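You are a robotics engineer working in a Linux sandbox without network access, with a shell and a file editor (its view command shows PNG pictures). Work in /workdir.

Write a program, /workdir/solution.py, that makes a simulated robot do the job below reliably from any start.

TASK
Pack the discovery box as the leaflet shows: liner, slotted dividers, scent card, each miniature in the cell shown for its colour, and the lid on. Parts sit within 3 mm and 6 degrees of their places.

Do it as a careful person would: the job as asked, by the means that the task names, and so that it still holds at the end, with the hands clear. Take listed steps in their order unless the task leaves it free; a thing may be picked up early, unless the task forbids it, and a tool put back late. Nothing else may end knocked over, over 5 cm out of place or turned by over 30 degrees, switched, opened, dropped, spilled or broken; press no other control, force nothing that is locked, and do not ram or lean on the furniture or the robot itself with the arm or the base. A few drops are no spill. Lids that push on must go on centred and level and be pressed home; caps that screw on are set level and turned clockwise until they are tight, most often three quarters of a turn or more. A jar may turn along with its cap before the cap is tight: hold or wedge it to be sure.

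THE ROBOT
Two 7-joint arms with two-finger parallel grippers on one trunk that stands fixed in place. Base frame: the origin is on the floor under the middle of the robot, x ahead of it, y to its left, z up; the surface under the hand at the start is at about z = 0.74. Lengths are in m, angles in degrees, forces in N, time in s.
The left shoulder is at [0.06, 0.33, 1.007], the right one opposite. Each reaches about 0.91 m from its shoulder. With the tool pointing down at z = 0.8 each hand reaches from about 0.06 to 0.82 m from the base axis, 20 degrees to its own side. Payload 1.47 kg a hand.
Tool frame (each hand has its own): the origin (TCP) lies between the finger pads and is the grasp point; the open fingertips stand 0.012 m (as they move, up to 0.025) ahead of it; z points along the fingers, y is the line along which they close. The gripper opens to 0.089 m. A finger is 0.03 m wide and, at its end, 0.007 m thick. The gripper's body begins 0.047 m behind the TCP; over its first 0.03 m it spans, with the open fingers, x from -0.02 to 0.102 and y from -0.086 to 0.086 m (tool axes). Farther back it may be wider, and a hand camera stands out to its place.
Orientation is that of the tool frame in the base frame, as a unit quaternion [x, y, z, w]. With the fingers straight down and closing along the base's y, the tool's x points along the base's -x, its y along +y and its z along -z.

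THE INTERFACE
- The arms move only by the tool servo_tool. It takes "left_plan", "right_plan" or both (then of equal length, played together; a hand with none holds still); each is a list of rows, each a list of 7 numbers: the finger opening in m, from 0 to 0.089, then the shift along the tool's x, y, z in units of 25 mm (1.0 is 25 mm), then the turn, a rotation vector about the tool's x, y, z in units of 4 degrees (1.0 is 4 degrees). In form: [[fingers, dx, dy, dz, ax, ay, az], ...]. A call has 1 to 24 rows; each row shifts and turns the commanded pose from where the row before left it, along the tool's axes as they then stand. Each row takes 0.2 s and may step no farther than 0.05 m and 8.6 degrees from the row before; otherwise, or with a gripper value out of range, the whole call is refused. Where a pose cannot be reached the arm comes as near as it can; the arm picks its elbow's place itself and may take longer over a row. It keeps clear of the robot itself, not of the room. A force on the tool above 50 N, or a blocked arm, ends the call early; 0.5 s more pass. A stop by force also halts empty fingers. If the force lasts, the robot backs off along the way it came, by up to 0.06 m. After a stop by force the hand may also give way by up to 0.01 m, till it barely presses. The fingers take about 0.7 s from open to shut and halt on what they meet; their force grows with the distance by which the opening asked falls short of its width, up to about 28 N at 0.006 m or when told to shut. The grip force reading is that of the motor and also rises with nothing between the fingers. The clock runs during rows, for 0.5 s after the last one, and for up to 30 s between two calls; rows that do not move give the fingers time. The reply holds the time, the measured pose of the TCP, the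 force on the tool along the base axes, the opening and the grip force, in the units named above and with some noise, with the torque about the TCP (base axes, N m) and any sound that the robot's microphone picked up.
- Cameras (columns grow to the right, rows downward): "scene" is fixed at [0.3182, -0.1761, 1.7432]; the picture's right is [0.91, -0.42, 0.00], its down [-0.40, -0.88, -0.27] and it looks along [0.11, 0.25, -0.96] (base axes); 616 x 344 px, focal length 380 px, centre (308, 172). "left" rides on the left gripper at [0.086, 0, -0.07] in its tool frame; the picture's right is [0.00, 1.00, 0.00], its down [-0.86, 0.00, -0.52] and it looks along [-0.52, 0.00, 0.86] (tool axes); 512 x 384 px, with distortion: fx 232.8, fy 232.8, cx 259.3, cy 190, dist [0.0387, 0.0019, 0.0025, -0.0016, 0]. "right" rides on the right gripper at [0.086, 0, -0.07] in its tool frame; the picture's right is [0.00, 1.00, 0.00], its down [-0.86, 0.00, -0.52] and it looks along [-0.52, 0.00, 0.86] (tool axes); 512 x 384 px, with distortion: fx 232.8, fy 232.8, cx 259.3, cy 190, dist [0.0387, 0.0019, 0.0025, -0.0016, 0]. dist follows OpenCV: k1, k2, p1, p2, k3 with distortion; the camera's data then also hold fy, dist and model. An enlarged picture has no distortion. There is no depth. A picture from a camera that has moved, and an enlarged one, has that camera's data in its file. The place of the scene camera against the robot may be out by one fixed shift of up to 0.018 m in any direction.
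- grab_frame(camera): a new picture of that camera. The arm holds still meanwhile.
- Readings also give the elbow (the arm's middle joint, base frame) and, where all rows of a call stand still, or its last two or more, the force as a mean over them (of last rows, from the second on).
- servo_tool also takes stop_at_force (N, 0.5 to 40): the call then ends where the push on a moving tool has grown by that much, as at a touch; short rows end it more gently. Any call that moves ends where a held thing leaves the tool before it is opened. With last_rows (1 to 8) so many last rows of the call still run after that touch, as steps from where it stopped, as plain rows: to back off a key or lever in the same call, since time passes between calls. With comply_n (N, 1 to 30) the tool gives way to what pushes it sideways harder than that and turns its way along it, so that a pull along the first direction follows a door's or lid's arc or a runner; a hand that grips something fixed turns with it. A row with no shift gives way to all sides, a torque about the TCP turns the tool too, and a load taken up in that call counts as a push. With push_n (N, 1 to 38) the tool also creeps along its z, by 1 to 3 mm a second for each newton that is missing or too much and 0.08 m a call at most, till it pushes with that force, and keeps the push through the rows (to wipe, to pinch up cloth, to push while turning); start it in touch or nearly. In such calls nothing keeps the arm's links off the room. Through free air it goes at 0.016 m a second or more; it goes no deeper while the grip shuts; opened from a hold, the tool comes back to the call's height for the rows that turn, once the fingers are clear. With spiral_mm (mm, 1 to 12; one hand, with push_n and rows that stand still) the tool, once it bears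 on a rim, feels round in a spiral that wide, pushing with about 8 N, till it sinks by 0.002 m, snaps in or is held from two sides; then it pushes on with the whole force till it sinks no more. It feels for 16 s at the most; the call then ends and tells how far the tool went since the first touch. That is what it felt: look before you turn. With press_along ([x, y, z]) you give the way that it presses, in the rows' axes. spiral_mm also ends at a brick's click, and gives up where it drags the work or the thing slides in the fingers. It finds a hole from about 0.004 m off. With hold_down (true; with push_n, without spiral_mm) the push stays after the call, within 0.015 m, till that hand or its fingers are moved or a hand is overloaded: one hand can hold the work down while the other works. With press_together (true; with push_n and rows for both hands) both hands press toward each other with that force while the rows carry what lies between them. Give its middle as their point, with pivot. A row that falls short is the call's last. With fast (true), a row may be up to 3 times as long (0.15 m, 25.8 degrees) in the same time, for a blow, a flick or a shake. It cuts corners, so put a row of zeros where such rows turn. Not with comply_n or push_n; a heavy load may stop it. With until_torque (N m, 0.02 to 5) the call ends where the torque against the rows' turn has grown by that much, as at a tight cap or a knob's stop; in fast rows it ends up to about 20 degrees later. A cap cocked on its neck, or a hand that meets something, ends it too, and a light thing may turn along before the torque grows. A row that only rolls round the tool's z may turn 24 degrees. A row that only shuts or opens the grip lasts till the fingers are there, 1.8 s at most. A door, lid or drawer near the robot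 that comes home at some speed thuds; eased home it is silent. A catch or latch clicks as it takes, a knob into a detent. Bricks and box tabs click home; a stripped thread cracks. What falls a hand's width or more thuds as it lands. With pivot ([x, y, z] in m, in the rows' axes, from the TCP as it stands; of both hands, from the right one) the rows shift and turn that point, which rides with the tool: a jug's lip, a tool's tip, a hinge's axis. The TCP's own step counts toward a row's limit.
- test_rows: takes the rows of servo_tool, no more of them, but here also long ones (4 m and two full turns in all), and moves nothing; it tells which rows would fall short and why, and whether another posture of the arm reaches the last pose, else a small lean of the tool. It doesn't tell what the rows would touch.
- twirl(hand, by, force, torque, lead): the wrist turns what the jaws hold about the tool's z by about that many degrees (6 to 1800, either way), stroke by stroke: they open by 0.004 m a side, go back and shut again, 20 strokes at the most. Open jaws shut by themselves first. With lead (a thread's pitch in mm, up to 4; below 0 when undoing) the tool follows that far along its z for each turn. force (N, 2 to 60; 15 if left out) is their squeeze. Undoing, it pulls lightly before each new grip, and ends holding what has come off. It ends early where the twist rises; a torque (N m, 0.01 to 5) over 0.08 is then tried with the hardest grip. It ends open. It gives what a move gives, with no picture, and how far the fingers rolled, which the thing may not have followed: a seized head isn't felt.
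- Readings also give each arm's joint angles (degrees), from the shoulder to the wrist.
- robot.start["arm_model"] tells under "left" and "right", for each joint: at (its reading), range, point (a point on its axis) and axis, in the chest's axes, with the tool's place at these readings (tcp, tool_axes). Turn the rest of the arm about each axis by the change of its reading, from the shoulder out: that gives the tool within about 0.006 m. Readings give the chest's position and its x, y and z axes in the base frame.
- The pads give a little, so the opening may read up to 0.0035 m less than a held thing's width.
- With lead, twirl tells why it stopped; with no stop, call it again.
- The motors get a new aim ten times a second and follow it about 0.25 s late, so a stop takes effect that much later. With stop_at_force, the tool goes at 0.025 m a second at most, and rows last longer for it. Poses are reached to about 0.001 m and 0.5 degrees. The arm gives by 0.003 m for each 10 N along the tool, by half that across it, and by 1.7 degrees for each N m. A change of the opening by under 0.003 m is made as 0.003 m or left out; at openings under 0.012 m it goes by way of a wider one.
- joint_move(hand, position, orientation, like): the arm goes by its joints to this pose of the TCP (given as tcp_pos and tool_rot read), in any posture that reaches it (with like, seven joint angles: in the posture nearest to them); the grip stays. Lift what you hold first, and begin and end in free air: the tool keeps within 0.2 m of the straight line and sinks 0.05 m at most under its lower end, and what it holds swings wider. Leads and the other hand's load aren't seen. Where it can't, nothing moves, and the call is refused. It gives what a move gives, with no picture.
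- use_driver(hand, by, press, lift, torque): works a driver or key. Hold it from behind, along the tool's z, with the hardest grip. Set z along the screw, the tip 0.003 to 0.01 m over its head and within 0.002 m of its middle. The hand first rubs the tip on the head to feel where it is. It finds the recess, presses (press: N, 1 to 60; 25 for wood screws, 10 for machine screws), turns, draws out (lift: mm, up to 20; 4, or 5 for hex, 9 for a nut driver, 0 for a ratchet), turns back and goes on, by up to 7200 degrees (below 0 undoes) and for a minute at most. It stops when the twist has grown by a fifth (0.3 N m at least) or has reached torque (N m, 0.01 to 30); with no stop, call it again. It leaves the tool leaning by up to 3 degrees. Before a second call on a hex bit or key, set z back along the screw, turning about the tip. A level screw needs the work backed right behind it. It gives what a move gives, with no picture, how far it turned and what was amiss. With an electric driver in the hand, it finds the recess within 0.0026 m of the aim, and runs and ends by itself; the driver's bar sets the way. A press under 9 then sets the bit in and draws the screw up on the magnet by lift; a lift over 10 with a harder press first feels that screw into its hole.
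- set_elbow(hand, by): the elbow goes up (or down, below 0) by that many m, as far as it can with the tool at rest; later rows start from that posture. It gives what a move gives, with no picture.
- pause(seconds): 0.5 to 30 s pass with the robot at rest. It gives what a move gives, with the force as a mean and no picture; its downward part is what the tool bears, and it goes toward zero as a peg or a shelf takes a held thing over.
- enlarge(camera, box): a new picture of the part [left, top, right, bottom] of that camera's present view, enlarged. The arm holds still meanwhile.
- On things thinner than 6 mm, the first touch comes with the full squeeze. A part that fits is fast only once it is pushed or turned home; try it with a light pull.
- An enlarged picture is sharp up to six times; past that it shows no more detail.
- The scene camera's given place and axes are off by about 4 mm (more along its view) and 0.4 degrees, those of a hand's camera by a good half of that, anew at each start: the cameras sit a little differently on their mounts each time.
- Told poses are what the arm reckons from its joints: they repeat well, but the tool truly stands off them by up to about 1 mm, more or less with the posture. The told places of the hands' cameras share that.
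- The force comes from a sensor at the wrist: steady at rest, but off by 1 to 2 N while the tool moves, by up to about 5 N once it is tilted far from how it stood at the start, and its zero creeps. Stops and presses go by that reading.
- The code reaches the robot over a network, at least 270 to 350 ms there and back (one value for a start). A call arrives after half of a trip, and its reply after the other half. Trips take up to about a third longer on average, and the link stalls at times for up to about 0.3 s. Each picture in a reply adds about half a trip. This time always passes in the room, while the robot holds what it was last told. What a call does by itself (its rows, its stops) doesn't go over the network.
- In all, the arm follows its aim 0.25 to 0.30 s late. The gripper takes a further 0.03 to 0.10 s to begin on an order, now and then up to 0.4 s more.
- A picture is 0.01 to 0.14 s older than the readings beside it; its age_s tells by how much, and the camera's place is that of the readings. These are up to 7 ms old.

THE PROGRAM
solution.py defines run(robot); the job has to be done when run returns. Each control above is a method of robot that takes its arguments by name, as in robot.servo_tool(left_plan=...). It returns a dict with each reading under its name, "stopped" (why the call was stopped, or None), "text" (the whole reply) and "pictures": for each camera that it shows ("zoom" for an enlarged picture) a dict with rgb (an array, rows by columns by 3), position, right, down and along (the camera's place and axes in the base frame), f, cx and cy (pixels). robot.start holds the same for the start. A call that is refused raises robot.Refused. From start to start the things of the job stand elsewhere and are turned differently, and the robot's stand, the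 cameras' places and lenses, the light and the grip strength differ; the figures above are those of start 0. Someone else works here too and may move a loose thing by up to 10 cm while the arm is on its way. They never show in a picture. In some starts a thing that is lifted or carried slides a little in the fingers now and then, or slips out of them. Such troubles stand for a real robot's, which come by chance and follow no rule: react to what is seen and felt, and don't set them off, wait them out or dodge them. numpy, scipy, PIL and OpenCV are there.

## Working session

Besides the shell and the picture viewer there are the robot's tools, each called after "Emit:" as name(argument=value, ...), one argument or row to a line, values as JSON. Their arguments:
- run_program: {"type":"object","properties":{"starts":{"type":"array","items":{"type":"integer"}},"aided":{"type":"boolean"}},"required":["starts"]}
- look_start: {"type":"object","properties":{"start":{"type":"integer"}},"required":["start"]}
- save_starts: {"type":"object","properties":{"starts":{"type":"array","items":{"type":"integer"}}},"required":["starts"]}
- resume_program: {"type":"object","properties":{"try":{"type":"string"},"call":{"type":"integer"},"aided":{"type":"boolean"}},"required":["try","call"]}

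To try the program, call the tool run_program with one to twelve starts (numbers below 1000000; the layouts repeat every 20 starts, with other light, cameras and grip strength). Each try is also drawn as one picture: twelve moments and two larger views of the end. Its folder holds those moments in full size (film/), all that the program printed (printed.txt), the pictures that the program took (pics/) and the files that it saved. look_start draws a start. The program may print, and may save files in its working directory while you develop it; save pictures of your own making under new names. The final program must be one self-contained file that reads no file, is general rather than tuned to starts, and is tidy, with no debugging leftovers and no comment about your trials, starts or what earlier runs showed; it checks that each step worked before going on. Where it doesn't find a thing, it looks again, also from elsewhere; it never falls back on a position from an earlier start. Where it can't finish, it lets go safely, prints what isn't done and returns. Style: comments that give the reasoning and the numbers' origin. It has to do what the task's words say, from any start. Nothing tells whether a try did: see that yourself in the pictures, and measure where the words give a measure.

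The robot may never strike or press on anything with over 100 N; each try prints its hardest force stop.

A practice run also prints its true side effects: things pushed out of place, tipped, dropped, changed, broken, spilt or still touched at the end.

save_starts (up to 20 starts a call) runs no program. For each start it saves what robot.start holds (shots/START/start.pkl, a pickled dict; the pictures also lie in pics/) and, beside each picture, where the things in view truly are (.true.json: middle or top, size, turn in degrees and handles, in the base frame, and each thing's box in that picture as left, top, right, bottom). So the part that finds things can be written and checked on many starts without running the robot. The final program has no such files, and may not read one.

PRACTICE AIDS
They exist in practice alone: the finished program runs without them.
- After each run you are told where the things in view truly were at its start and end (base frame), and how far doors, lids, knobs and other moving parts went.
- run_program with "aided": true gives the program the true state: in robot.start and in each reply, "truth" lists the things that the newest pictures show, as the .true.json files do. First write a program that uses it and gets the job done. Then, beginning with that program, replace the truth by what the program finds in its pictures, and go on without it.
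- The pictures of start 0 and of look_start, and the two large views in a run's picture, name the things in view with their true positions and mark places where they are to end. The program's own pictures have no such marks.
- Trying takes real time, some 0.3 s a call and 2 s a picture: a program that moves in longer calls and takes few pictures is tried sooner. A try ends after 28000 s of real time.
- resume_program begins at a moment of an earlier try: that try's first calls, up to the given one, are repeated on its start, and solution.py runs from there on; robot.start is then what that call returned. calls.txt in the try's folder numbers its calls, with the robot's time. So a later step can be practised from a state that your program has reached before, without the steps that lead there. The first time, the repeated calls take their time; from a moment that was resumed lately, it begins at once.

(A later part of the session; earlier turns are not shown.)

```bash
cd /workdir && cat src/d_arm.py src/dev_hooks.py
```

```text
# ---------------------------------------------------------------- the arms

OPEN = 88.8
CARRY = TABLE + 165  # the TCP's height in transit: a held part clears all on the table by 25
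REST_JOINTS = [-15, -40, 0, 136, 0, 84, -15]  # elbow up, hand down, all rolls near their middle


@cache
def hand_points(gap):
    """Points on the gripper's body, its camera and its fingers, in the tool frame."""
    inner, tip = gap / 2, finger_tip(gap)
    blocks = [(block((-35, 35), (-65, 65), (-160, -45)), (2, 6, 7)),
              (block((60, 112), (-22, 22), (-100, -63)), (3, 3, 2))]
    for s in (-1, 1):
        blocks += [(block((-15, 15), (s * inner, s * (inner + 7.5)), (tip - 30, tip)), (3, 2, 3)),
                   (block((-8, 8), (s * inner, s * (inner + 14)), (tip - 30, tip - 6)), (2, 2, 2))]
    return np.array([point for solid, counts in blocks
                     for point in itertools.product(*map(np.linspace, *solid, counts))])


class Arm:
    def __init__(self, robot, side):
        self.robot, self.side, self.reading = robot, side, robot.start
        self.aim = self.pose  # the controller's commanded pose, from which rows count
        self.opening = OPEN
        self.load, self.load_width = None, 0.0
        self.lens = View(robot.start["pictures"][side])
        self.wood = self.lens.wood
        self.lens_distortion = robot.start["pictures"][side].get("dist", np.zeros(5))
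        self.mount = inverse(self.pose) @ self.lens.told
        self.mount_error = np.eye(4)
        model = robot.start["arm_model"][side]
        joints = 1000 * np.array(model["point"])
        self.shoulder = joints[0] + 1000 * np.array(robot.start["chest position"])
        self.stretch = np.linalg.norm(joints[3] - joints[0]) + np.linalg.norm(joints[4] - joints[3])
        roll_axis, to_tcp = np.array(model["axis"][6]), 1000 * np.array(model["tcp"]) - joints[4]
        self.hand_length = abs(to_tcp @ roll_axis)
        self.wrist_offset = np.linalg.norm(np.cross(to_tcp, roll_axis))
        self.mirror = 1 if side == "left" else -1
        self.rest = tool_down((330, 400 * self.mirror, TABLE + 320), 180)

    # --- readings

    @property
    def pose(self):
        T = pose(1000 * np.array(self.reading[self.side + "_tcp_pos"]))
        T[:3, :3] = Rotation.from_quat(self.reading[self.side + "_tool_rot"]).as_matrix()
        return T

    @property
    def gap(self):
        return 1000 * self.reading[self.side + "_finger_gap"]

    @property
    def joints(self):
        return self.reading[self.side + "_joint angles"]

    @property
    def force(self):
        return np.array(self.reading[self.side + "_contact_force"])

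    def solids(self):
        """Pads, ribs and links of the fingers and the gripper's body, each 1 oversize."""
        inner, tip = self.gap / 2 - 0.5, finger_tip(self.gap) + 1
        blocks = [block((-32, 32), (-70, 70), (-160, -40))]
        for s in (-1, 1):
            blocks += [block((-16, 16), (s * inner, s * (inner + 8.5)), (-20, tip)),
                       block((-9, 9), (s * inner, s * (inner + 15)), (-20, tip - 5)),
                       block((-15, 15), (s * inner, s * (inner + 55)), (-47, tip - 40))]
        return [(self.pose, b) for b in blocks]

    # --- what the arm can reach

    def bearing(self, T):
        return np.degrees(np.arctan2(T[1, 3] - self.shoulder[1], T[0, 3] - self.shoulder[0]))

    def slack(self, T):
        """How far from fully stretched the arm is with the tool at T."""
        flange = T[:3, 3] - self.hand_length * T[:3, 2] - self.shoulder
        ahead = flange @ T[:3, 2]
        aside = np.linalg.norm(flange - ahead * T[:3, 2])
        return self.stretch - np.hypot(ahead, aside - self.wrist_offset)

    def roll(self, T):
        """The last joint's angle at T with the elbow up: zero with the camera facing outward."""
        return self.mirror * wrap(yaw_of(T) - self.bearing(T) - 180)

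    # --- moving

    def play(self, poses, opening=None, **options):
        """Run through the poses. Returns why the robot stopped early, or None."""
        self.opening = self.opening if opening is None else min(opening, OPEN)
        for first in range(0, len(poses), 24):
            rows, before = [], self.aim
            for T in poses[first:first + 24]:
                step = inverse(before) @ T
                rows.append([float(v) for v in (self.opening / 1000, *step[:3, 3] / 25,
                                                *turn_of(step) / 4)])
                before = T
            self.reading = self.robot.servo_tool(**{self.side + "_plan": rows}, **options)
            self.aim = before
            if self.reading["stopped"]:
                self.aim = self.pose
            self.check_load()
            if self.reading["stopped"]:
                return self.reading["stopped"]
        return None

    def check_load(self):
        """A load that is lost between two calls shows only in the fingers having shut."""
        if self.load and (self.gap < max(self.load_width - 8, 0.5)
                          or "left the tool" in (self.reading["stopped"] or "")):
            thing = self.load
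            self.let_go(None)
            raise Dropped(f"the {thing.name} slipped out of the fingers")

    def let_go(self, carrier):
        self.load.ride_on(carrier)
        self.load = None

    @property
    def twist(self):
        """The shoulder's and forearm's rolls wind up on servo moves; their limit is 175."""
        return max(abs(self.joints[0]), abs(self.joints[2]), 1.5 * abs(self.joints[4]))

    def untwist(self):
        self.reading = self.robot.joint_move(
            hand=self.side, position=list(self.rest[:3, 3] / 1000), like=REST_JOINTS,
            orientation=list(Rotation.from_matrix(self.rest[:3, :3]).as_quat()))
        self.aim = self.pose

    def follow_reading(self, share):
        """Correct the reckoned commanded pose by part of what the arm reports."""
        error = inverse(self.aim) @ self.pose
        self.aim = self.aim @ pose(share * error[:3, 3], share * turn_of(error))

    def path(self, start, goal, roll, speed):
        """Rows from start to goal that ease in and out, turning the way the last joint allows."""
        swing = wrap(self.bearing(goal) - self.bearing(start))
        turn = min((wrap(yaw_of(goal) - yaw_of(start)) + k for k in (-360, 0, 360)),
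                   key=lambda d: abs(roll + self.mirror * (d - swing)) + 0.05 * abs(d))
        turned = upright(yaw=turn) @ start
        lean = turn_of(inverse(turned) @ goal)
        shift = goal[:3, 3] - start[:3, 3]
        # Easing peaks at 1.5 times the mean step; a row may turn 8.6 degrees.
        count = int(max(np.linalg.norm(shift) / speed, (abs(turn) + np.linalg.norm(lean)) / 5.5)) + 2
        poses = []
        for t in np.arange(1, count + 1) / count:
            t = t * t * (3 - 2 * t)
            T = upright(yaw=t * turn) @ start @ pose(turn=t * lean)
            T[:3, 3] = start[:3, 3] + t * shift
            poses.append(T)
        return poses, roll + self.mirror * (turn - swing)

    def move(self, *goals, opening=None, speed=30.0):
        """Go through free air to each goal in turn."""
        poses, start, roll = [], self.aim, self.joints[6]
        for goal in goals:
            if max(difference(start, goal)) > 0.05 or not poses:
                more, roll = self.path(start, goal, roll, speed)
                poses, start = poses + more, goal
        stopped = self.play(poses, opening)
        off, turned = difference(self.pose, goals[-1])
        if stopped or off > 4 or turned > 2:
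            self.aim = self.pose
            raise Short(f"the {self.side} hand did not arrive ({stopped or f'{off:.0f} mm short'})")
        self.follow_reading(0.5)

    def feel_to(self, goal, force, step):
        """A straight move that ends at a touch. The stop comes 0.25 s late, so rows of `step` mm
        add about 4 N per mm. Returns how far short of the goal the hand ended."""
        start = self.aim
        count = max(1, int(np.ceil(difference(start, goal)[0] / step)))
        whole = inverse(start) @ goal
        poses = [start @ pose(t * whole[:3, 3], t * turn_of(whole))
                 for t in np.arange(1, count + 1) / count]
        stopped = self.play(poses, stop_at_force=force)
        short = (goal[:3, 3] - self.pose[:3, 3]) @ unit(goal[:3, 3] - start[:3, 3])
        return max(short, 0.01) if stopped else 0.0

    def grip(self, opening):
        self.play([self.aim], opening)

    # --- the hand's camera

    def looking_at(self, point, distance, yaw, lean):
        """The tool pose that has `point` a little above the middle of the picture, clear of the
        fingers: the camera looks 31 degrees off their direction, the point lies 27 off."""
        T = tool_down((0, 0, 0), yaw, lean)
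        ray = np.array([-np.sin(np.radians(27)), 0, np.cos(np.radians(27))])
        T[:3, 3] = point - apply(T, self.mount[:3, 3] + distance * ray)
        return T

    def picture(self, points=None):
        """A new picture, enlarged as far as it goes while it still holds the points."""
        height, width = self.lens.rgb.shape[:2]
        if points is not None:
            seen = apply(inverse(self.pose @ self.mount @ self.mount_error), points)
            flat = seen[:, :2] / np.maximum(seen[:, 2:], 1)
            radial = 1 + self.lens_distortion[0] * np.minimum(np.sum(flat ** 2, 1, keepdims=True), 2)
            pixels = np.clip(flat * radial * self.lens.focal + self.lens.centre, 0, (width, height))
            low, high = pixels.min(0), pixels.max(0)
            half = np.array([width, height]) / 2 * max(*(high - low) / (width, height), 1 / 6)
            middle = np.clip((low + high) / 2, half, (width, height) - half)
            if half[0] < 0.43 * width:
                box = [int(round(v)) for v in (*(middle - half), *(middle + half))]
                reply = self.robot.enlarge(camera=self.side, box=box)
                return View(reply["pictures"]["zoom"], self.mount_error, self.solids(), self.wood)
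        picture = self.robot.grab_frame(camera=self.side)["pictures"][self.side]
        wood = wood_in(picture["rgb"])
        self.wood = self.wood if wood is None else wood
        return View(picture, self.mount_error, self.solids(), self.wood)




# ======================= development hooks (not part of the final program)
import pickle, os, time as _time
_N=[0]; _LOG=[]
def _log(*a):
    with open('log.txt','a') as f: _print(*a,file=f)
_print=print
def print(*a,**k):
    _print(*a,**k); _log('>>',*a)
def overlay(view,shape,T,im=None):
    if im is None: im=view.rgb[:,:,::-1].copy()
    e=Edges(view,shape,T,1.5)
    if e.count:
        sc=max(0.5,2*e.pixel)
        off,found=e.nearest(sc)
        for u,o,f in zip(view.project(e.points),off,found):
            cv2.circle(im,tuple((u*16).astype(int).tolist()),12,(0,255,0) if f and abs(o)<0.6*sc else (255,0,255),-1,cv2.LINE_AA,4)
    return im
def fmt(T): return f'[{T[0,3]:.1f} {T[1,3]:.1f} {T[2,3]:.1f} yaw {yaw_of(T):.1f} tilt {min(tilt_of(T),180-tilt_of(T)):.1f}]' if T is not None else 'None'
def fmt6(D): return np.round(np.r_[D[:3,3],turn_of(D)],2).tolist()
_fit=fit; _PEND=[]; _CALL=[0]
def _flush():
    if not _PEND: return
    r,views,shape,guess,spread,pivot,ms,before,solids,attrs=max(_PEND[::-1],key=lambda p:p[0].matched) if len(_PEND)==2 else _PEND[-1]
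    others=' '.join(f'{p[0].matched:.2f}' for p in _PEND) if len(_PEND)>1 else ''
    _PEND.clear()
    _N[0]+=1; nm=type(shape).__name__; pv=guess if pivot is None else pivot
    _log(f'   fit{_N[0]:03d} {nm} m={r.matched:.2f} n={r.count} {fmt(r.pose)} d={fmt6(inverse(pv)@r.pose@inverse(guess)@pv)} {others}')
    os.makedirs('fits',exist_ok=True)
    keep=views[-1].solids; views[-1].solids=solids[-1]
    cv2.imwrite(f'fits/{_N[0]:03d}_{nm}.jpg',overlay(views[-1],shape,r.pose),[1,88]); views[-1].solids=keep
    pickle.dump(dict(views=[dict(rgb=cv2.imencode('.jpg',v.rgb,[1,97,cv2.IMWRITE_JPEG_SAMPLING_FACTOR,cv2.IMWRITE_JPEG_SAMPLING_FACTOR_444])[1],focal=v.focal,centre=v.centre,told=v.told,pose=p,solids=s,wood=v.wood) for v,p,s in zip(views,before,solids)],shape=nm,attrs=attrs,guess=guess,spread=spread,pivot=pivot,mount_spread=ms,result=r.pose,matched=r.matched),open(f'fits/{_N[0]:03d}_{nm}.pkl','wb'))
def fit(views,shape,guess,spread,pivot=None,mount_spread=None):
    if _PEND and (_PEND[-1][1][-1] is not views[-1] or _PEND[-1][2] is not shape): _flush()
    before=[v.pose.copy() for v in views]
    r=_fit(views,shape,guess,spread,pivot,mount_spread)
    attrs={k:v for k,v in vars(shape).items() if k in('length','colour')}; attrs['n']=len(getattr(shape,'plates',[]))
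    _PEND.append((r,views,shape,guess,spread,pivot,mount_spread,before,[list(v.solids) for v in views],attrs))
    if mount_spread is not None: _flush(); _log('   mount',fmt6(inverse(views[0].told)@views[0].pose))
    return r
_feel=Arm.feel_to
def feel_to(self,goal,force,step):
    f0=self.force; z0=self.aim[2,3]; r=_feel(self,goal,force,step)
    _log(f'   feel {self.side[0]} {z0:.0f}>{goal[2,3]:.0f} short={r:.1f} err={np.round(self.pose[:3,3]-goal[:3,3],1).tolist()} dF={np.round(self.force-f0,1).tolist()} gap={self.gap:.1f} c{_CALL[0]}')
    return r
Arm.feel_to=feel_to
_spot=TableMap.spot
def spot(self,shape,allowed,turns):
    _flush(); T,s=_spot(self,shape,allowed,turns); _log(f'   spot {type(shape).__name__} {getattr(shape,"colour","")} {s:.2f} {fmt(T)}'); return T,s
TableMap.spot=spot
def _trace(name):
    f=getattr(Packer,name)
    def g(self,*a,**k):
        _flush()
        _log(name,*[x.name if isinstance(x,Thing) else x.side if isinstance(x,Arm) else '' for x in a],f'c{_CALL[0]}',*[f'j={[round(j) for j in x.joints]} {fmt(x.pose)}' for x in a if isinstance(x,Arm)])
        try: return f(self,*a,**k)
        finally: _flush()
    setattr(Packer,name,g)
for _n in _TRACE if '_TRACE' in globals() else ('survey','locate','calibrate','read_leaflet','pick','set_down','insert','pack','release','press','line_up'):
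    if hasattr(Packer,_n): _trace(_n)
class _Spy:
    def __init__(s,r): s._r=r; s.start=r.start; s.Refused=r.Refused
    def __getattr__(s,n):
        f=getattr(s._r,n)
        def g(**k):
            _flush(); r=f(**k); _CALL[0]+=1
            if r.get('stopped') and 'as much as was asked' not in r['stopped']: _log(f'   STOP c{_CALL[0]}',r['stopped'][:200],r['left_tcp_pos'],r['right_tcp_pos'],r['left_finger_gap'],r['right_finger_gap'])
            if n=='joint_move': _log('   joint_move',r[k['hand']+'_joint angles'],r[k['hand']+'_tcp_pos'],f'c{_CALL[0]}')
            for l in r.get('text','').split('\n'):
                if 'sound' in l or 'heard' in l or 'microphone' in l: _log(f'   SOUND c{_CALL[0]}',l[:120])
            return r
        return g
_run=run
def run(robot):
    t0=_time.time()
    try: _run(_Spy(robot))
    except Exception:
        import traceback; print(traceback.format_exc()[-900:])
    finally: _flush(); _log(f'real {_time.time()-t0:.0f}s cpu {_time.process_time():.0f}s')
```

```bash
cd /workdir && cat src/e_job.py
```

```text
# ---------------------------------------------------------------- the bench: what is where

class Bench:
    """The things on the table, and moving the arms among them."""

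    def __init__(self, robot):
        self.arms = self.left, self.right = Arm(robot, "left"), Arm(robot, "right")
        self.leaflet, self.lid = Thing("leaflet", Leaflet()), Thing("lid", Lid())
        self.box, self.liner = Thing("box", Box()), Thing("liner", Liner())
        self.plates = []
        self.rack = Thing("rack", Rack(self.plates))
        self.plates += [Thing(name, shape, upright(0, y, z), self.rack) for name, shape, y, z in (
            ("first black divider", BLACK_DIVIDER, -60, 12),
            ("second black divider", BLACK_DIVIDER, -30, 12),
            ("first yellow divider", YELLOW_DIVIDER, 0, 12),
            ("second yellow divider", YELLOW_DIVIDER, 30, 12), ("scent card", CARD, 60, 4))]
        self.miniatures = {c: Thing(c + " miniature", Miniature(c)) for c in SCENTS}
        # In this order they are spotted: what is found first rules out its place for the rest.
        self.things = [self.leaflet, self.lid, self.box, self.rack, self.liner,
                       *self.miniatures.values(), *self.plates]
        self.base = self.box  # what the next part is set into or onto
        self.table = self.bare = None

    def strain(self, arm, T):
        """How awkward a tool pose is: about 0.1 if easy, infinite if it cannot be done."""
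        slack = min(arm.slack(T), arm.slack(raised(T, max(CARRY - T[2, 3], 0))))
        if slack < 6 or abs(arm.roll(T)) > 150 or not self.is_clear(T):
            return np.inf
        # What stands beyond our table is unknown, so a low hand should not hang over its edge.
        hand = apply(T, HAND)
        overhang = -self.table.inset(hand[hand[:, 2] < TABLE + 140]).min(initial=0)
        across = max(-arm.mirror * T[1, 3], 0)
        return (arm.roll(T) / 130) ** 4 + 8 / slack + overhang / 30 + across / 300

    def is_clear(self, T):
        """Whether the hand stays 15 away from the leaflet."""
        x, y, z = apply(inverse(self.leaflet.pose @ Leaflet.board) @ T, HAND).T
        return not np.any((abs(x) < 225) & (y > -15) & (z < 315))

    def go(self, arm, goal, opening=None):
        """Take an arm somewhere over the table, with the other one out of its way."""
        for other in self.arms:
            if other is not arm:
                self.park(other)
        self.travel(arm, goal, opening)

    def travel(self, arm, goal, opening=None):
        """Rise to carrying height, cross over and come down; if the leaflet is in the way, cross
        by way of a point nearer to the robot."""
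        up, over = (raised(T, max(CARRY - T[2, 3], 0)) for T in (arm.aim, goal))
        route = [up, over, goal]
        if self.table and not all(map(self.is_clear, arm.path(up, over, arm.joints[6], 30)[0])):
            nearer = up.copy()
            nearer[:3, 3] = (self.leaflet.pose[0, 3] - 200, (up[1, 3] + over[1, 3]) / 2, CARRY + 40)
            route.insert(1, nearer)
        arm.move(*route, opening=opening)

    def park(self, arm):
        if difference(arm.aim, arm.rest)[0] > 10:
            self.travel(arm, arm.rest)
            if abs(arm.joints[2]) > 70:
                arm.untwist()


class Lookout(Bench):
    """Finding things with the hands' cameras."""

    def picture(self, arm, points=None):
        view = arm.picture(points)
        view.solids += arm.load.solids() if arm.load else []
        return view

    def survey(self, shift=0.0):
        """Look over the whole table with the free hands and spot all that stands loose on it."""
        views = []
        for arm in self.arms:
            if not arm.load:
                m = arm.mirror
                for x, y, lean in ((380, 270, 20), (630, 250, 30), (460 + 40 * m, 0, 30 + 5 * m)):
                    self.go(arm, tool_down((x - shift, y * m, TABLE + 330), 180, lean), OPEN)
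                    views.append(arm.picture())
        chart = TableMap(views, (150, -650), (1000, 550))
        if self.table is None:
            self.outline_table(chart)
        loose = [thing for thing in self.things if thing.carrier is None]
        for i, thing in enumerate(loose):
            if thing.local is None or thing is not self.leaflet:
                self.spot(thing, chart, loose[:i], thing.shape.turns)

    def outline_table(self, chart):
        """The table is the rectangle round all wide stretches of wood."""
        wood = chart.layer("wood", 0) > 0.7
        wide = ndimage.binary_opening(wood, np.ones((21, 21)))
        middle, size, yaw = cv2.minAreaRect(chart.points[wide][:, :2].astype(np.float32))
        self.table = Thing("table", Shape(), upright(*middle, TABLE, yaw))
        self.table.shape.extent = block(*(np.array([-0.5, 0.5]) * s for s in (*size, 0)))
        self.bare = chart.points[ndimage.distance_transform_edt(wood) * chart.cell > 40][::23]

    def spot(self, thing, chart, others, turns):
        """Update a thing's pose from its colour pattern, away from the others' places."""
        allowed = self.table.inset(chart.points) > (60 if thing is self.leaflet else 5)
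        for other in others:
            if other is not thing and other.local is not None:
                allowed &= other.inset(chart.points) < -8
        T, score = chart.spot(thing.shape, allowed, turns)
        if score < 0.3:
            return False
        thing.pose = raised(T, 0.7 if thing.carrier is None else 4)
        return True

    def spot_near(self, thing, view, radius, turns):
        middle, reach = thing.pose[:2, 3], radius + np.abs(thing.shape.extent[:, 0]).max() + 40
        chart = TableMap([view], middle - reach, middle + reach)
        others = [t for t in self.things[:5] if t.carrier is None and t is not thing.carrier]
        before = thing.pose
        if self.spot(thing, chart, others, turns) \
                and np.linalg.norm(thing.pose[:2, 3] - middle) < radius:
            return True
        thing.pose = before
        return False

    def viewpoints(self, thing, arm, distance):
        """Tool poses for looking at a thing, as (strain, pose), the easiest first."""
        middle = apply(thing.pose, thing.shape.extent.mean(0))
        found = []
        for yaw, lean in itertools.product(range(0, 360, 30), (0, 55)):
            T = arm.looking_at(middle, distance + 0.8 * lean, yaw, lean)
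            cost = self.strain(arm, T) + lean / 100
            if cost < np.inf:
                found.append((cost, T))
        return sorted(found, key=lambda option: option[0])

    def measure(self, thing, arm):
        """Fit a thing from where the hand is. Returns the view, or None if it isn't there."""
        shape, before = thing.shape, thing.pose
        view = self.picture(arm, thing.corners(25))
        turns = shape.turns if shape.symmetry == 4 else yaw_of(before) + np.arange(-8, 9, 2)
        if self.spot_near(thing, view, 25, turns):
            best = max((fit([view], shape, thing.pose @ upright(yaw=turn), shape.spread)
                        for turn in shape.guesses), key=lambda f: f.merit)
            best = fit([view], shape, best.pose, shape.spread)
            if best.merit > 0.55:
                thing.pose = best.pose
                return view
        thing.pose = before
        return None

    def locate(self, thing, arms):
        """Measure a thing from close by. If it is not where it was, look round there from higher
        up, and then over the whole table. Returns the close view."""
        distance = 200 if isinstance(thing.shape, Miniature) else 250
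        tried = []
        for attempt in range(5):
            options = [(cost + rank + sum(difference(T, old)[1] < 45 for old in tried), arm, T)
                       for rank, arm in enumerate(arms) if not arm.load
                       for cost, T in self.viewpoints(thing, arm, distance)]
            if options:
                _, arm, T = min(options, key=lambda option: option[0])
                tried.append(T)
                self.go(arm, T, OPEN)
                view = self.measure(thing, arm)
                if view:
                    return view
                print(f"The {thing.name} is not where it was; looking for it.")
                self.go(arm, (self.viewpoints(thing, arm, 380) or [(0, T)])[0][1])
                if attempt != 2 and self.spot_near(thing, self.picture(arm), 150, thing.shape.turns):
                    continue
            self.survey(20 * attempt)
        raise Lost(f"the {thing.name} was not found")

    def locate_in_rack(self, plate, arms):
        """A plate has 3 of play along its slot and leans a little, so it gets a fit of its own."""
        view = self.locate(self.rack, arms)
        view.solids += [(self.rack.pose, Rack.extent)]
        view.solids += [solid for other in self.plates if other is not plate
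                        and other.carrier is self.rack for solid in other.solids()]
        result = fit([view], plate.shape, plate.pose, (1.5, 0.5, 0.2, 1.5, 0.2, 0.7),
                     plate.pose @ upright(z=12))
        if result.matched < 0.6:
            raise Lost(f"the {plate.name} is not in its slot")
        plate.pose = result.pose

    def calibrate(self, arm):
        """A hand's camera sits up to 3 mm off its told place. Views of one thing from several
        sides only agree once that is allowed for."""
        kinds = (self.liner, self.lid, self.box)
        for thing in sorted(kinds, key=lambda t: -sum(c < 1 for c, _ in self.viewpoints(t, arm, 250))):
            views, used = [self.locate(thing, [arm])], [arm.aim]
            for _ in range(3):
                _, T = max(self.viewpoints(thing, arm, 250), key=lambda option: min(
                    difference(option[1], old)[1] for old in used) - 30 * option[0])
                self.go(arm, T)
                used.append(T)
                views.append(self.picture(arm, thing.corners(10)))
            result = fit(views, thing.shape, thing.pose, (3, 3, 1, 1, 1, 2),
                         mount_spread=(2.5, 2.5, 2.5, 0.05, 0.05, 0.05))
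            if result.matched > 0.85:
                thing.pose, arm.mount_error = result.pose, inverse(views[0].told) @ views[0].pose
                return
        raise Trouble(f"the {arm.side} camera could not be calibrated")

    def read_leaflet(self):
        """The colours of the nine cells, row by row from the card, out of the drawing "from above"."""
        shape = self.leaflet.shape
        for yaw, lean in ((0, 75), (15, 68), (-15, 68), (0, 55)):
            middle = apply(self.leaflet.pose, shape.drawn(0, 0))
            heading = yaw_of(self.leaflet.pose) - 90 + yaw
            arm = min(self.arms, key=lambda a: self.strain(a, a.looking_at(middle, 300, heading, lean)))
            self.go(arm, arm.looking_at(middle, 300, heading, lean))
            view = arm.picture(middle + corners_of(np.zeros((2, 3)), 45))
            frame = fit([view], shape, self.leaflet.pose, (4, 4, 1, 0.3, 0.3, 1),
                        upright(*middle, yaw_of(self.leaflet.pose)))
            # Each dot is a cap 14 wide; the paper beside the drawing is the reference for white.
            spots = [[shape.drawn(x + dx, y - Liner.offset + dy) for dx in (-2, 2) for dy in (-2, 2)]
                     for y in (33, 0, -33) for x in (-33, 0, 33)]
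            paper = [[shape.drawn(x, y) for x in (-75, 75) for y in (-30, 30)]]
            rgb = np.median(view.sample(view.smooth, apply(frame.pose, spots + paper)), 1)
            hsv = cv2.cvtColor((1.2 * rgb[None, :9] / rgb[9]).astype(np.float32), cv2.COLOR_RGB2HSV)
            match = np.array([likeness(hsv[0], colour) for colour in SCENTS]).T
            cells, colours = optimize.linear_sum_assignment(-match)
            if frame.matched > 0.7 and np.sort(match[cells, colours])[1] > 0.5:
                return [SCENTS[k] for k in colours]
        raise Trouble("the leaflet could not be read")

    def measure_held(self, arm, view):
        """Fit the load, which may have slid or turned between the pads."""
        thing, pads = arm.load, arm.pose @ pose((0, 0, finger_tip(arm.gap) - 6))
        view.solids = arm.solids()
        spread = np.array([0.8, 0.6, 0.8, 0.3, 1.2, 1.5 if thing.shape.symmetry == 4 else 0.4])
        best = fit([view], thing.shape, thing.pose, spread, pads)
        if best.matched < 0.8:
            wider = fit([view], thing.shape, thing.pose, spread * (4, 1, 4, 1, 4, 2), pads)
            best = wider if wider.matched > best.matched + 0.05 else best
        if best.matched < 0.5:
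            raise Trouble(f"the {thing.name} does not sit in the fingers as it should")
        thing.pose = best.pose

    def measure_base(self, arm):
        """Fit the box or liner from where the hand is. Returns the view, or None if it has gone."""
        view = self.picture(arm, self.base.corners(6))
        view.solids += [solid for thing in self.things if thing.carrier is self.base
                        for solid in thing.solids()]
        result = fit([view], self.base.shape, self.base.pose, (1.5, 1.5, 0.7, 0.5, 0.5, 0.8))
        if result.matched > 0.6:
            self.base.pose = result.pose
            return view
        return None


class Planner(Lookout):
    """Choosing the arm, the grip and the way round in which a part goes into its seat."""

    def best_grip(self, arm, shape, T, lean):
        """The easiest way to hold a shape at T, as (strain, grip)."""
        return min(((self.strain(arm, T @ grip), grip) for grip in shape.grips(lean)),
                   key=lambda option: option[0])

    def best_seat(self, arm, shape, grip, seat):
        """The easiest of a seat's equal turns for a grip, as (strain, turned seat)."""
        options = []
        for k in range(shape.symmetry):
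            turned = seat @ upright(yaw=360 * k / shape.symmetry)
            cost = self.strain(arm, self.base.pose @ turned @ grip)
            if isinstance(shape, Miniature):
                # Next to the card there is room only for fingers that close along it.
                across = abs((turned @ grip)[1, 1])
                cost += np.inf if seat[1, 3] > 30 and across > 0.3 else across * (1 - across) * 4
            options.append((cost, turned))
        return min(options, key=lambda option: option[0])

    def direct_plans(self, shape, T, seat):
        """All ways to take a shape from T to a seat in one go, as (cost, arm, grip). A lean adds
        reach, but beyond 20 degrees the fingers would not clear the cells."""
        plans = []
        for arm, lean in itertools.product(self.arms, shape.leans[:3]):
            for grip in shape.grips(lean):
                cost = self.strain(arm, T @ grip)
                if cost < np.inf:
                    cost += self.best_seat(arm, shape, grip, seat)[0]
                plans.append((cost + (lean / 10) ** 2, arm, grip))
        return plans

    def free_spots(self, thing):
        """Places of bare wood with room for a thing, and for the fingers round it."""
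        room = np.abs(thing.shape.extent[:, 0]).max() * 1.4 + 25
        spots = self.bare[self.table.inset(self.bare) > room]
        for other in self.things:
            if other is not thing and other.carrier is None:
                spots = spots[other.inset(spots) < -room]
        return spots

    def plan(self, thing, seat):
        """Which arm takes a thing by which grip, and the spot on the table where it has to be
        set down for a new grip (None if it can go straight to its seat)."""
        shape, T = thing.shape, thing.pose
        cost, arm, grip = min(self.direct_plans(shape, T, seat), key=lambda plan: plan[0])
        plans = [(cost, arm, grip, None)]
        if cost > 2.5 and not isinstance(shape, Plate):
            spots = self.free_spots(thing)
            spots = spots[np.argsort(np.linalg.norm(spots - (450, 0, TABLE), axis=1))[:120:6]]
            onward = [min(plan[0] for plan in self.direct_plans(shape, upright(*spot), seat))
                      for spot in spots]
            for arm, lean in itertools.product(self.arms, shape.leans):
                cost, grip = self.best_grip(arm, shape, T, lean)
                for spot, rest in zip(spots, onward):
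                    place = upright(*spot, arm.bearing(upright(*spot)) + 180 - yaw_of(grip))
                    plans.append((2 + cost + lean / 50 + self.strain(arm, place @ grip) + rest,
                                  arm, grip, place))
        cost, *plan = min(plans, key=lambda plan: plan[0])
        if cost == np.inf:
            raise Lost(f"the {thing.name} is out of reach")
        return plan

    def likely_arms(self, thing, seat):
        """The arms, the one that will probably take the thing first."""
        plans = self.direct_plans(thing.shape, thing.pose, seat)
        return sorted(self.arms, key=lambda arm: min(
            [cost for cost, by, _ in plans if by is arm]
            + [9 + np.linalg.norm(thing.pose[:3, 3] - arm.shoulder)]))


# ---------------------------------------------------------------- the job

# The seats leave 0.5 to 1 of play, about what the arm errs by: where it is blocked, try beside.
NUDGES = ((0, 0), (0, 0), (0.8, 0), (-0.8, 0), (0, 0.8), (0, -0.8), (1.3, 1.3), (-1.3, -1.3),
          (1.3, -1.3), (-1.3, 1.3))


class Packer(Planner):
    def pick(self, arm, thing, grip):
        """Come straight down with the fingers 5 clear on each side, shut them and lift."""
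        shape, T = thing.shape, thing.pose @ grip
        clearance = TABLE + 70 - apply(T, HAND)[:, 2].min()  # nothing on the table is over 62 high
        self.go(arm, raised(T, max(clearance, 20)), opening=shape.width + 10)
        if arm.feel_to(T, 4, 2.5) > 2:
            arm.move(raised(arm.aim, 40))
            raise Trouble(f"the fingers met something above the {thing.name}")
        arm.grip(0)
        if not -3.5 < arm.gap - shape.width < 1.5 or arm.gap < 0.5:
            arm.grip(max(arm.gap, shape.width) + 8)
            arm.move(raised(arm.aim, 50))
            raise Trouble(f"the fingers missed the {thing.name}")
        # The pads centre and square it; only the hand's error along them stays.
        error = inverse(arm.pose) @ T
        thing.local = pose(error[:3, 3] * (1, 0, 1), turn_of(error) * Y) @ inverse(grip)
        thing.carrier, arm.load = arm, thing
        if arm.feel_to(raised(arm.aim, 20), 10, 4):
            raise Trouble(f"the {thing.name} did not come free")

    def release(self, arm, carrier):
        opening = arm.load.shape.width + 6.5
        arm.let_go(carrier)
        arm.grip(opening)
        arm.move(raised(arm.aim, 30))

    def set_down(self, arm, place):
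        thing = arm.load

        def at(height):
            return raised(place, height) @ inverse(thing.local)
        self.go(arm, at(68))
        if arm.feel_to(at(6), 4, 4):
            raise Trouble(f"the spot for the {thing.name} is not free")
        arm.feel_to(at(-3), 3, 0.8)
        self.release(arm, None)

    def line_up(self, arm, seat):
        """Hover over the seat and measure both it and the load. Returns the seat as it is used."""
        thing, shape = arm.load, arm.load.shape
        for _ in range(3):
            cost, turned = self.best_seat(arm, shape, inverse(thing.local), seat)
            if cost == np.inf:
                raise Trouble(f"the seat of the {thing.name} is out of this hand's reach")
            foot = self.base.pose @ turned
            hover = raised(foot, TABLE + 72 - foot[2, 3]) @ inverse(thing.local)  # over the card
            self.go(arm, hover @ pose((-shape.peek, 0, 0)))
            view = self.measure_base(arm)
            if view:
                if not shape.peek:
                    near = apply(thing.local, corners_of(shape.extent, 6))
                    view = arm.picture(apply(arm.pose, [*near[near[:, 0] > -30], (0, 0, 10)]))
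                self.measure_held(arm, view)
                foot = self.base.pose @ turned
                arm.move(raised(foot, TABLE + 72 - foot[2, 3]) @ inverse(thing.local))
                return turned
            self.locate(self.base, self.arms)
        raise Trouble(f"the {self.base.name} does not show under the {thing.name}")

    def insert(self, arm, seat):
        """Lower the load into its seat by feel. Returns how far above home it was let go."""
        thing, shape = arm.load, arm.load.shape
        for nudge in NUDGES:
            turned = self.line_up(arm, seat)
            home = self.base.pose @ upright(*nudge) @ turned @ inverse(thing.local)
            arm.move(raised(home, shape.mouth + 4))
            arm.move(raised(home, shape.mouth + 3))
            if not (arm.feel_to(raised(home, shape.mouth - 6), 4, 0.8)
                    or arm.feel_to(raised(home, max(shape.stop_short, 4)), 5, 2) > 1.5):
                if not shape.stop_short:
                    arm.feel_to(raised(home, -4), 3, 0.7)
                height = arm.pose[2, 3] - home[2, 3]
                # The mat lies 4 under the box's floor: without a floor the box has been moved.
                if height > -3 and (shape.peek or self.measure_base(arm)):
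                    self.release(arm, self.base)
                    thing.local = turned
                    return height
            arm.feel_to(raised(arm.aim, home[2, 3] + shape.mouth + 4 - arm.aim[2, 3]), 10, 4)
        raise Trouble(f"the {thing.name} does not go in")

    def press(self, arm, thing, top, force):
        """Push a part home with shut fingers. Returns how far above home it stays."""
        T = thing.pose @ tool_down((0, 0, top + finger_tip(0)), 0)
        T = min((T @ upright(yaw=yaw) for yaw in (0, 180)), key=lambda t: difference(t, arm.aim)[1])
        arm.move(raised(T, 16), opening=0)
        arm.feel_to(raised(T, -6), force, 1)
        height = arm.pose[2, 3] - T[2, 3]
        arm.move(raised(T, 30))
        return height

    def fetch(self, thing, seat):
        """Find a thing and take it, with a grip that will do for its seat. Returns the arm."""
        for _ in range(3):
            arms = self.likely_arms(thing, seat)
            if thing in self.plates:
                self.locate_in_rack(thing, arms)
            else:
                self.locate(thing, arms)
            arm, grip, place = self.plan(thing, seat)
            self.pick(arm, thing, grip)
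            if place is None:
                return arm
            self.set_down(arm, place)
        raise Trouble(f"the {thing.name} gives no grip that suits its seat")

    def pack(self, thing, seat):
        slot = thing.local
        for _ in range(8):
            try:
                arm = thing.carrier if thing.carrier in self.arms else self.fetch(thing, seat)
                height = self.insert(arm, seat)
                if thing is self.lid:
                    self.press(arm, thing, 59, 10)
                elif thing in self.plates[:4] and height > 2:
                    self.press(arm, thing, thing.shape.height, 5)
                return
            except Dropped as trouble:
                print(f"Trouble: {trouble}.")
                thing.pose = upright(*thing.pose[:2, 3], TABLE, yaw_of(thing.pose))
                if thing in self.plates:
                    thing.carrier, thing.local = self.rack, slot
            except Lost:
                raise
            except Trouble as trouble:
                print(f"Trouble: {trouble}.")
        raise Trouble(f"the {thing.name} could not be packed")

    def work(self):
        for arm in self.arms[::-1]:
            self.park(arm)
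        self.survey()
        colours = self.read_leaflet()
        for arm in self.arms[::-1]:
            self.calibrate(arm)
        self.locate(self.box, self.arms)
        seats = [upright(yaw=yaw) @ upright(0, -Liner.offset, Box.floor) for yaw in (0, 180)]
        self.pack(self.liner, min(seats, key=lambda seat: self.best_grip(
            self.left, CARD, self.box.pose @ seat @ upright(0, 56), 0)[0]))
        self.liner.ride_on(None)
        self.box.ride_on(self.liner)
        self.base = self.liner
        half = Liner.pitch / 2
        for plate, seat in zip(self.plates, (upright(0, half), upright(0, -half), upright(half, yaw=90),
                                             upright(-half, yaw=90), upright(0, np.mean(Liner.pocket)))):
            self.pack(plate, seat)
        for colour, (y, x) in zip(colours, itertools.product((33, 0, -33), (-33, 0, 33))):
            self.pack(self.miniatures[colour], upright(x, y))
        self.pack(self.lid, upright(0, Liner.offset, Box.height - Box.floor))
        for arm in self.arms:
            self.park(arm)


def run(robot):
    try:
        Packer(robot).work()
    except Trouble as trouble:
        print("Not done:", trouble)
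```

```bash
cd /workdir && cat t11.py dev.py t5.py mt.py; ls runs; ls runs/013_start120; grep -n "" runs/013_start120/log.txt | tail -60 | cut -c1-220
```

```text
from dev import *
import t5
R='runs/013_start120/pics/'
M=pose((0,0,0))
print(open('runs/013_start120/log.txt').read().split('mount')[2][:50])
P=t5.packer(0) if 0 else None
sets=[['258_left','264_left','292_left'],['256_zoom','260_zoom','267_zoom']]
for fs in sets:
  for colour in ('orange','blue'):
    vs=[]
    for f in fs:
        p=load_pic(R+f+'.png'); vs.append(View(p,solids=hand_solids(p),wood=wood_in(load_pic(R+'258_left.png')['rgb'])))
    t0=time.time()
    pts=np.stack(np.meshgrid(np.arange(400,700,3.),np.arange(-270,30,3.),np.arange(740,840,3.),indexing='ij'),-1)
    b=colour_blobs(vs,colour,pts); c=pts.reshape(-1,3)[b.argmax()]; print(colour,c,b.max(),time.time()-t0)
    sh=Miniature(colour); T,sc=fit_colour(vs,sh,c); print('  ',apply(T,(0,0,28)).round(1),T[:3,2].round(2),round(sc,2),time.time()-t0)
    r=fit_turned(vs,sh,[T@upright(yaw=y) for y in sh.guesses],(2.5,2.5,2.5,6,6,6),T@upright(z=25)); print('  ',apply(r.pose,(0,0,28)).round(1),r.pose[:3,2].round(2),r.pose[2,:2].round(2),round(r.matched,2),r.count,time.time()-t0)
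    if colour=='orange': grid([overlay(v,sh,r.pose) for v in vs],3)
import json,glob,sys,os,pickle,time
_src=''.join(open(f).read() for f in sorted(glob.glob('src/[a-z]_*.py')))
exec(compile(_src,'solution','exec'))
def load_pic(png):
    d=json.load(open(png[:-4]+'.json')); d['rgb']=cv2.imread(png)[:,:,::-1].copy(); return d
def truth_of(layout):
    return json.load(open(f'shots/{layout}/pics/000_scene.true.json'))['things']
def hand_solids(pic,gap=88.8):
    # tool pose from the told camera pose
    axes=np.column_stack([pic[k] for k in ('right','down','along')]); C=np.eye(4); C[:3,:3]=axes; C[:3,3]=1000*np.array(pic['position'])
    M=np.eye(4); M[:3,:3]=Rotation.from_matrix(np.array([[0,1,0],[-.857,0,-.515],[-.515,0,.857]]).T).as_matrix(); M[:3,3]=(86,0,-70)
    class A: pass
    a=A(); a.gap=gap; a.pose=C@inverse(M); return Arm.solids(a)
def survey_views(layout):
    fs=sorted(f for f in glob.glob(f'sv/{layout}/*.png') if '/000_' not in f)
    return [View(p,solids=hand_solids(p)) for p in map(load_pic,fs)]
def overlay(view,shape,T,im=None):
    if im is None: im=view.rgb[:,:,::-1].copy()
    e=Edges(view,shape,T,1.5)
    if e.count:
        sc=max(0.5,2*e.pixel)
        off,found=e.nearest(sc)
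        for u,o,f in zip(view.project(e.points),off,found):
            cv2.circle(im,tuple((u*16).astype(int).tolist()),12,(0,255,0) if f and abs(o)<0.6*sc else (255,0,255),-1,cv2.LINE_AA,4)
    return im
def fmt(T): return f'[{T[0,3]:.1f} {T[1,3]:.1f} {T[2,3]:.1f} yaw {yaw_of(T):.1f} tilt {min(tilt_of(T),180-tilt_of(T)):.1f}]'
def fmt6(D): return np.round(np.r_[D[:3,3],turn_of(D)],2).tolist()
def grid(ims,n,out='v/a.png',scale=1):
    h=max(i.shape[0] for i in ims); w=max(i.shape[1] for i in ims)
    ims=[cv2.copyMakeBorder(i,0,h-i.shape[0],0,w-i.shape[1],0) for i in ims]
    while len(ims)%n: ims.append(np.zeros_like(ims[0]))
    im=np.vstack([np.hstack(ims[i:i+n]) for i in range(0,len(ims),n)])
    cv2.imwrite(out,im if scale==1 else cv2.resize(im,None,fx=scale,fy=scale,interpolation=cv2.INTER_AREA))
def load_fit(path):
    d=pickle.load(open(path,'rb')); vs=[]
    for w in d['views']:
        T=w['told']; pic=dict(rgb=cv2.imdecode(w['rgb'],1),f=w['focal'][0],fy=w['focal'][1],cx=w['centre'][0],cy=w['centre'][1],position=T[:3,3]/1000,right=T[:3,0],down=T[:3,1],along=T[:3,2])
        v=View(pic,solids=w['solids'],wood=w.get('wood',180*WOOD)); v.pose=w['pose'].copy(); vs.append(v)
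    a=d['attrs']; nm=d['shape']
    if nm=='Plate': sh=CARD if a['length']==85 else BLACK_DIVIDER if a['colour']=='black' else YELLOW_DIVIDER
    elif nm=='Miniature': sh=Miniature(a['colour'])
    elif nm=='Rack': 
        b=Bench(type('R',(),dict(start=pickle.load(open('shots/0/start.pkl','rb'))))); sh=b.rack.shape
        for t in b.plates[:5-a['n']]: t.carrier=None
    else: sh=globals()[nm]()
    d['views']=vs; d['shape']=sh
    return d
from dev import *
class Rb:
    def __init__(s,l): s.start=pickle.load(open(f'shots/{l}/start.pkl','rb'))
def packer(l):
    P=Packer(Rb(l)); vs=[]
    for i,f in enumerate(sorted(f for f in glob.glob(f'sv/{l}/*.png') if '/000_' not in f)):
        p=load_pic(f)
        if i!=3: vs.append(View(p,solids=hand_solids(p),wood=wood_in(p['rgb'])))
    chart=TableMap(vs,(150,-650),(1000,550)); P.outline_table(chart)
    for i,t in enumerate(P.things): P.spot(t,chart,P.things[:i],t.shape.turns)
    return P
if __name__=='__main__':
  for l in range(20):
    t0=time.time(); P=packer(l); t1=time.time(); tr={t['name']:t for t in truth_of(l)[::-1]}; bad=[]
    for t,n in [(P.box,'discovery box'),(P.liner,'grooved liner'),(P.rack,'yellow divider')]+[(m,m.name) for m in P.miniatures.values()]:
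        c=1000*np.array(tr[n]['centre'])
        if t.local is None or np.linalg.norm(t.pose[:2,3]-c[:2])>9: bad.append(t.name)
        t.pose=upright(c[0],c[1],740,tr[n]['yaw'])
    P.base=P.box
    seats = [upright(yaw=yaw) @ upright(0, -Liner.offset, Box.floor + 0.7) for yaw in (0, 180)]
    seats.sort(key=lambda seat: P.best_grip(P.left, CARD, P.box.pose @ seat @ upright(0, 56), 0)[0])
    def pl(t,s):
        try:
            a,g,p=P.plan(t,s); return f'{a.side[0]}{180-tilt_of(g):.0f}'+('' if p is None else f'>({p[0,3]:.0f},{p[1,3]:.0f})')
        except Trouble: return 'XX'
    out=[pl(P.liner,seats[:1])]; P.liner.pose=P.box.pose@seats[0]; P.base=P.liner; h=16.5
    for (sh,slot),seat in zip(P.rack.shape.plates,(upright(0,h),upright(0,-h),upright(h,0,0,90),upright(-h,0,0,90),upright(0,55.85))): out.append(pl(Thing('p',sh,P.rack.pose@slot),[seat]))
    out.append('|')
    for c,(y,x) in zip(SCENTS,itertools.product((33,0,-33),(-33,0,33))): out.append(pl(P.miniatures[c],[upright(x,y)]))
    out+=['|',pl(P.lid,[upright(0,2.9,26.3)])]
    print(l,bad,' '.join(out),'vp',min(len(P.viewpoints(m,P.left,200))+len(P.viewpoints(m,P.right,200)) for m in P.miniatures.values()),f'{t1-t0:.0f}s {time.time()-t1:.0f}s')
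import sys,cv2,numpy as np
# mt.py out ncols [rot] files...
out=sys.argv[1]; n=int(sys.argv[2]); fs=sys.argv[3:]; rot=False; sc=1
if fs[0]=='rot': rot=True; fs=fs[1:]
if fs[0].startswith('x'): sc=float(fs[0][1:]); fs=fs[1:]
ims=[cv2.imread(f) for f in fs]
if rot: ims=[i[::-1,::-1].copy() for i in ims]
if sc!=1: ims=[cv2.resize(i,None,fx=sc,fy=sc,interpolation=cv2.INTER_AREA if sc<1 else cv2.INTER_CUBIC) for i in ims]
for i,f in zip(ims,fs): cv2.putText(i,f.split('/')[-1][:-4],(3,12),0,0.45,(0,255,255),1)
h=max(i.shape[0] for i in ims); w=max(i.shape[1] for i in ims)
ims=[cv2.copyMakeBorder(i,0,h-i.shape[0],0,w-i.shape[1],0) for i in ims]
while len(ims)%n: ims.append(np.zeros_like(ims[0]))
cv2.imwrite(out,np.vstack([np.hstack(ims[i:i+n]) for i in range(0,len(ims),n)]))
002_start1
003_start6
004_start6
005_start6
006_start6
007_start6
008_start20
008_start21
009_start42
009_start43
009_start44
009_start45
009_start46
009_start47
009_start48
009_start49
009_start50
010_start51
010_start52
010_start53
010_start54
010_start55
010_start56
010_start57
010_start58
010_start59
011_start100
011_start101
011_start103
011_start106
012_start106
013_start120
013_start121
013_start122
013_start126
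calls.txt
film
film.png
fits
log.txt
pics
printed.txt
solution.py
154:locate red miniature  c187
155:   spot Miniature red 0.85 [512.5 18.5 740.0 yaw -0.0 tilt 0.0]
156:   fit043 Miniature m=0.98 n=118 [515.9 17.8 741.2 yaw 9.7 tilt 1.3] d=[0.18, -0.11, 0.28, -0.05, -0.12, 0.1] 0.99 0.99 0.53 0.47 0.52 0.53 0.98
157:pick left red miniature  c189 j=[-89, -50, 106, 101, 51, 71, -28] [522.7 19.8 875.0 yaw 150.3 tilt 0.3]
158:   feel l 836>810 short=0.0 err=[-0.8, -0.5, 0.5] dF=[-0.6, 0.2, 0.0] gap=25.2 c191
159:   feel l 810>830 short=0.0 err=[-0.2, -0.4, 0.9] dF=[-0.3, 0.2, -1.0] gap=14.8 c193
160:insert left  c193 j=[-86, -58, 104, 105, 61, 69, 7] [514.3 18.2 831.0 yaw -170.5 tilt 1.5]
161:line_up left  c193 j=[-86, -58, 104, 105, 61, 69, 7] [514.3 18.2 831.0 yaw -170.5 tilt 1.5]
162:   fit044 Liner m=0.94 n=154 [642.9 85.7 747.0 yaw 7.4 tilt 0.1] d=[0.08, -0.08, -0.16, -0.11, -0.01, -0.04] 
163:   fit045 Miniature m=1.00 n=66 [605.7 114.2 814.1 yaw -82.0 tilt 0.8] d=[-0.14, -0.24, -1.92, 0.02, -0.49, -0.45] 0.74 1.00
164:   feel l 858>849 short=0.0 err=[-0.4, -0.4, -0.4] dF=[0.1, -0.3, -0.1] gap=14.8 c201
165:   feel l 849>819 short=0.0 err=[-0.0, -0.7, -1.4] dF=[-0.2, 0.1, -0.2] gap=14.8 c202
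166:   feel l 819>811 short=4.0 err=[0.5, -1.2, 4.0] dF=[0.4, 0.1, 1.3] gap=14.8 c203
167:   fit046 Liner m=0.96 n=128 [642.8 85.6 747.1 yaw 7.4 tilt 0.1] d=[-0.14, -0.06, 0.08, 0.04, 0.06, -0.03] 
168:release left liner c204 j=[-113, -50, 121, 96, 48, 62, -90] [606.0 113.6 814.8 yaw 96.6 tilt 0.7]
169:pack orange miniature  c206
170:locate orange miniature  c206
171:   spot Miniature orange 0.86 [538.5 -157.5 740.0 yaw -0.0 tilt 0.0]
172:   fit047 Miniature m=0.99 n=68 [540.7 -155.6 740.2 yaw 72.1 tilt 0.3] d=[0.07, -0.11, -0.1, -0.13, -0.19, 0.14] 0.46 0.40 0.43 0.36 0.97 0.99 0.99
173:pick left orange miniature  c208 j=[-118, -33, 136, 111, 94, 66, -126] [542.8 -46.9 873.3 yaw 90.3 tilt 54.9]
174:   feel l 835>809 short=0.0 err=[0.2, -0.2, 0.6] dF=[0.2, -0.3, 0.1] gap=25.5 c211
175:   feel l 809>829 short=0.0 err=[-0.2, -0.2, 0.4] dF=[0.3, 0.2, -0.7] gap=15.1 c213
176:insert left  c213 j=[-108, -66, 122, 58, 52, 79, 7] [540.8 -155.8 829.6 yaw 161.9 tilt 0.3]
177:line_up left  c213 j=[-108, -66, 122, 58, 52, 79, 7] [540.8 -155.8 829.6 yaw 161.9 tilt 0.3]
178:   STOP c214 stopped in row 7 (left hand): the held thing left the tool; the commanded pose is now the measured one [0.5532, -0.122, 0.905] [0.3298, -0.3998, 1.0605] 0.0 0.0889
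179:   SOUND c214 heard: thud
180:>> Trouble: the orange miniature slipped out of the fingers.
181:locate orange miniature  c214
182:   spot Miniature orange 0.50 [583.0 -83.3 740.0 yaw -0.0 tilt 0.0]
183:>> The orange miniature is not where it was; looking for it.
184:   spot Miniature orange 0.63 [558.0 -64.3 740.0 yaw -0.0 tilt 0.0]
185:   spot Miniature orange 0.56 [576.5 -83.8 740.0 yaw -0.0 tilt 0.0]
186:>> The orange miniature is not where it was; looking for it.
187:   spot Miniature orange 0.73 [569.5 -74.8 740.0 yaw -0.0 tilt 0.0]
188:   spot Miniature orange 0.55 [562.0 -88.3 740.0 yaw -0.0 tilt 0.0]
189:>> The orange miniature is not where it was; looking for it.
190:   fit048 Miniature m=0.50 n=114 [560.8 -85.2 741.0 yaw 64.3 tilt 2.3] d=[0.36, 0.21, 0.05, 0.23, -0.56, 0.82] 0.46 0.38 0.32 0.48 0.52 0.48 0.50
191:survey  c228
192:   joint_move [-14.4, -39.7, -0.1, 135.8, -0.1, 83.7, -14.7] [0.3296, 0.3999, 1.0599] c236
193:   spot Lid  0.91 [392.0 -38.0 740.0 yaw 72.0 tilt 0.0]
194:   spot Rack  0.61 [614.0 94.0 740.0 yaw 96.0 tilt 0.0]
195:   spot Liner  0.48 [868.0 370.0 740.0 yaw 88.0 tilt 0.0]
196:   spot Miniature orange 0.48 [562.0 -68.0 740.0 yaw -0.0 tilt 0.0]
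197:   spot Miniature yellow 0.53 [484.0 -200.0 740.0 yaw -0.0 tilt 0.0]
198:   spot Miniature green 0.89 [592.0 -338.0 740.0 yaw -0.0 tilt 0.0]
199:   spot Miniature teal 0.95 [722.0 -144.0 740.0 yaw -0.0 tilt 0.0]
200:   spot Miniature blue 0.77 [534.0 -72.0 740.0 yaw -0.0 tilt 0.0]
201:   spot Miniature purple 0.92 [480.0 -316.0 740.0 yaw -0.0 tilt 0.0]
202:   spot Miniature pink 0.68 [526.0 108.0 740.0 yaw -0.0 tilt 0.0]
203:   spot Miniature white 0.97 [432.0 -246.0 740.0 yaw -0.0 tilt 0.0]
204:   spot Miniature orange 0.66 [558.5 -75.5 740.0 yaw -0.0 tilt 0.0]
205:>> The orange miniature is not where it was; looking for it.
206:   fit049 Miniature m=0.41 n=114 [555.1 -77.7 740.9 yaw 30.2 tilt 1.2] d=[-2.17, -1.19, 0.23, 0.6, -0.01, 1.73] 0.32 0.41 0.44 0.40 0.41 0.31 0.41
207:   spot Miniature orange 0.71 [569.5 -74.5 740.0 yaw -0.0 tilt 0.0]
208:   spot Miniature orange 0.56 [570.0 -74.0 740.0 yaw -0.0 tilt 0.0]
209:>> The orange miniature is not where it was; looking for it.
210:   fit050 Miniature m=0.52 n=114 [569.3 -72.6 740.5 yaw 65.4 tilt 1.0] d=[0.02, 0.11, -0.03, 0.08, -0.03, 0.74] 0.44 0.34 0.31 0.35 0.52 0.46 0.52
211:   spot Miniature orange 0.54 [553.0 -79.0 740.0 yaw -0.0 tilt 0.0]
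212:>> Not done: the orange miniature was not found
213:real 645s cpu 30s
```

```bash
cd /workdir && ls runs/013_start120/pics | grep png | tail -32 | tr '\n' ' '; cd runs/013_start120/pics; python3 ../../../mt.py /workdir/v/a.png 3 256_zoom.png 260_zoom.png 267_zoom.png 258_left.png 264_left.png 292_left.png
```

```text
161_zoom.png 168_zoom.png 175_zoom.png 183_zoom.png 184_zoom.png 192_zoom.png 193_zoom.png 199_zoom.png 207_zoom.png 214_zoom.png 215_zoom.png 222_zoom.png 227_zoom.png 235_zoom.png 236_zoom.png 243_zoom.png 247_zoom.png 256_zoom.png 258_left.png 260_zoom.png 264_left.png 267_zoom.png 271_left.png 273_left.png 276_left.png 280_right.png 282_right.png 284_right.png 289_zoom.png 292_left.png 294_zoom.png 297_left.png 
```

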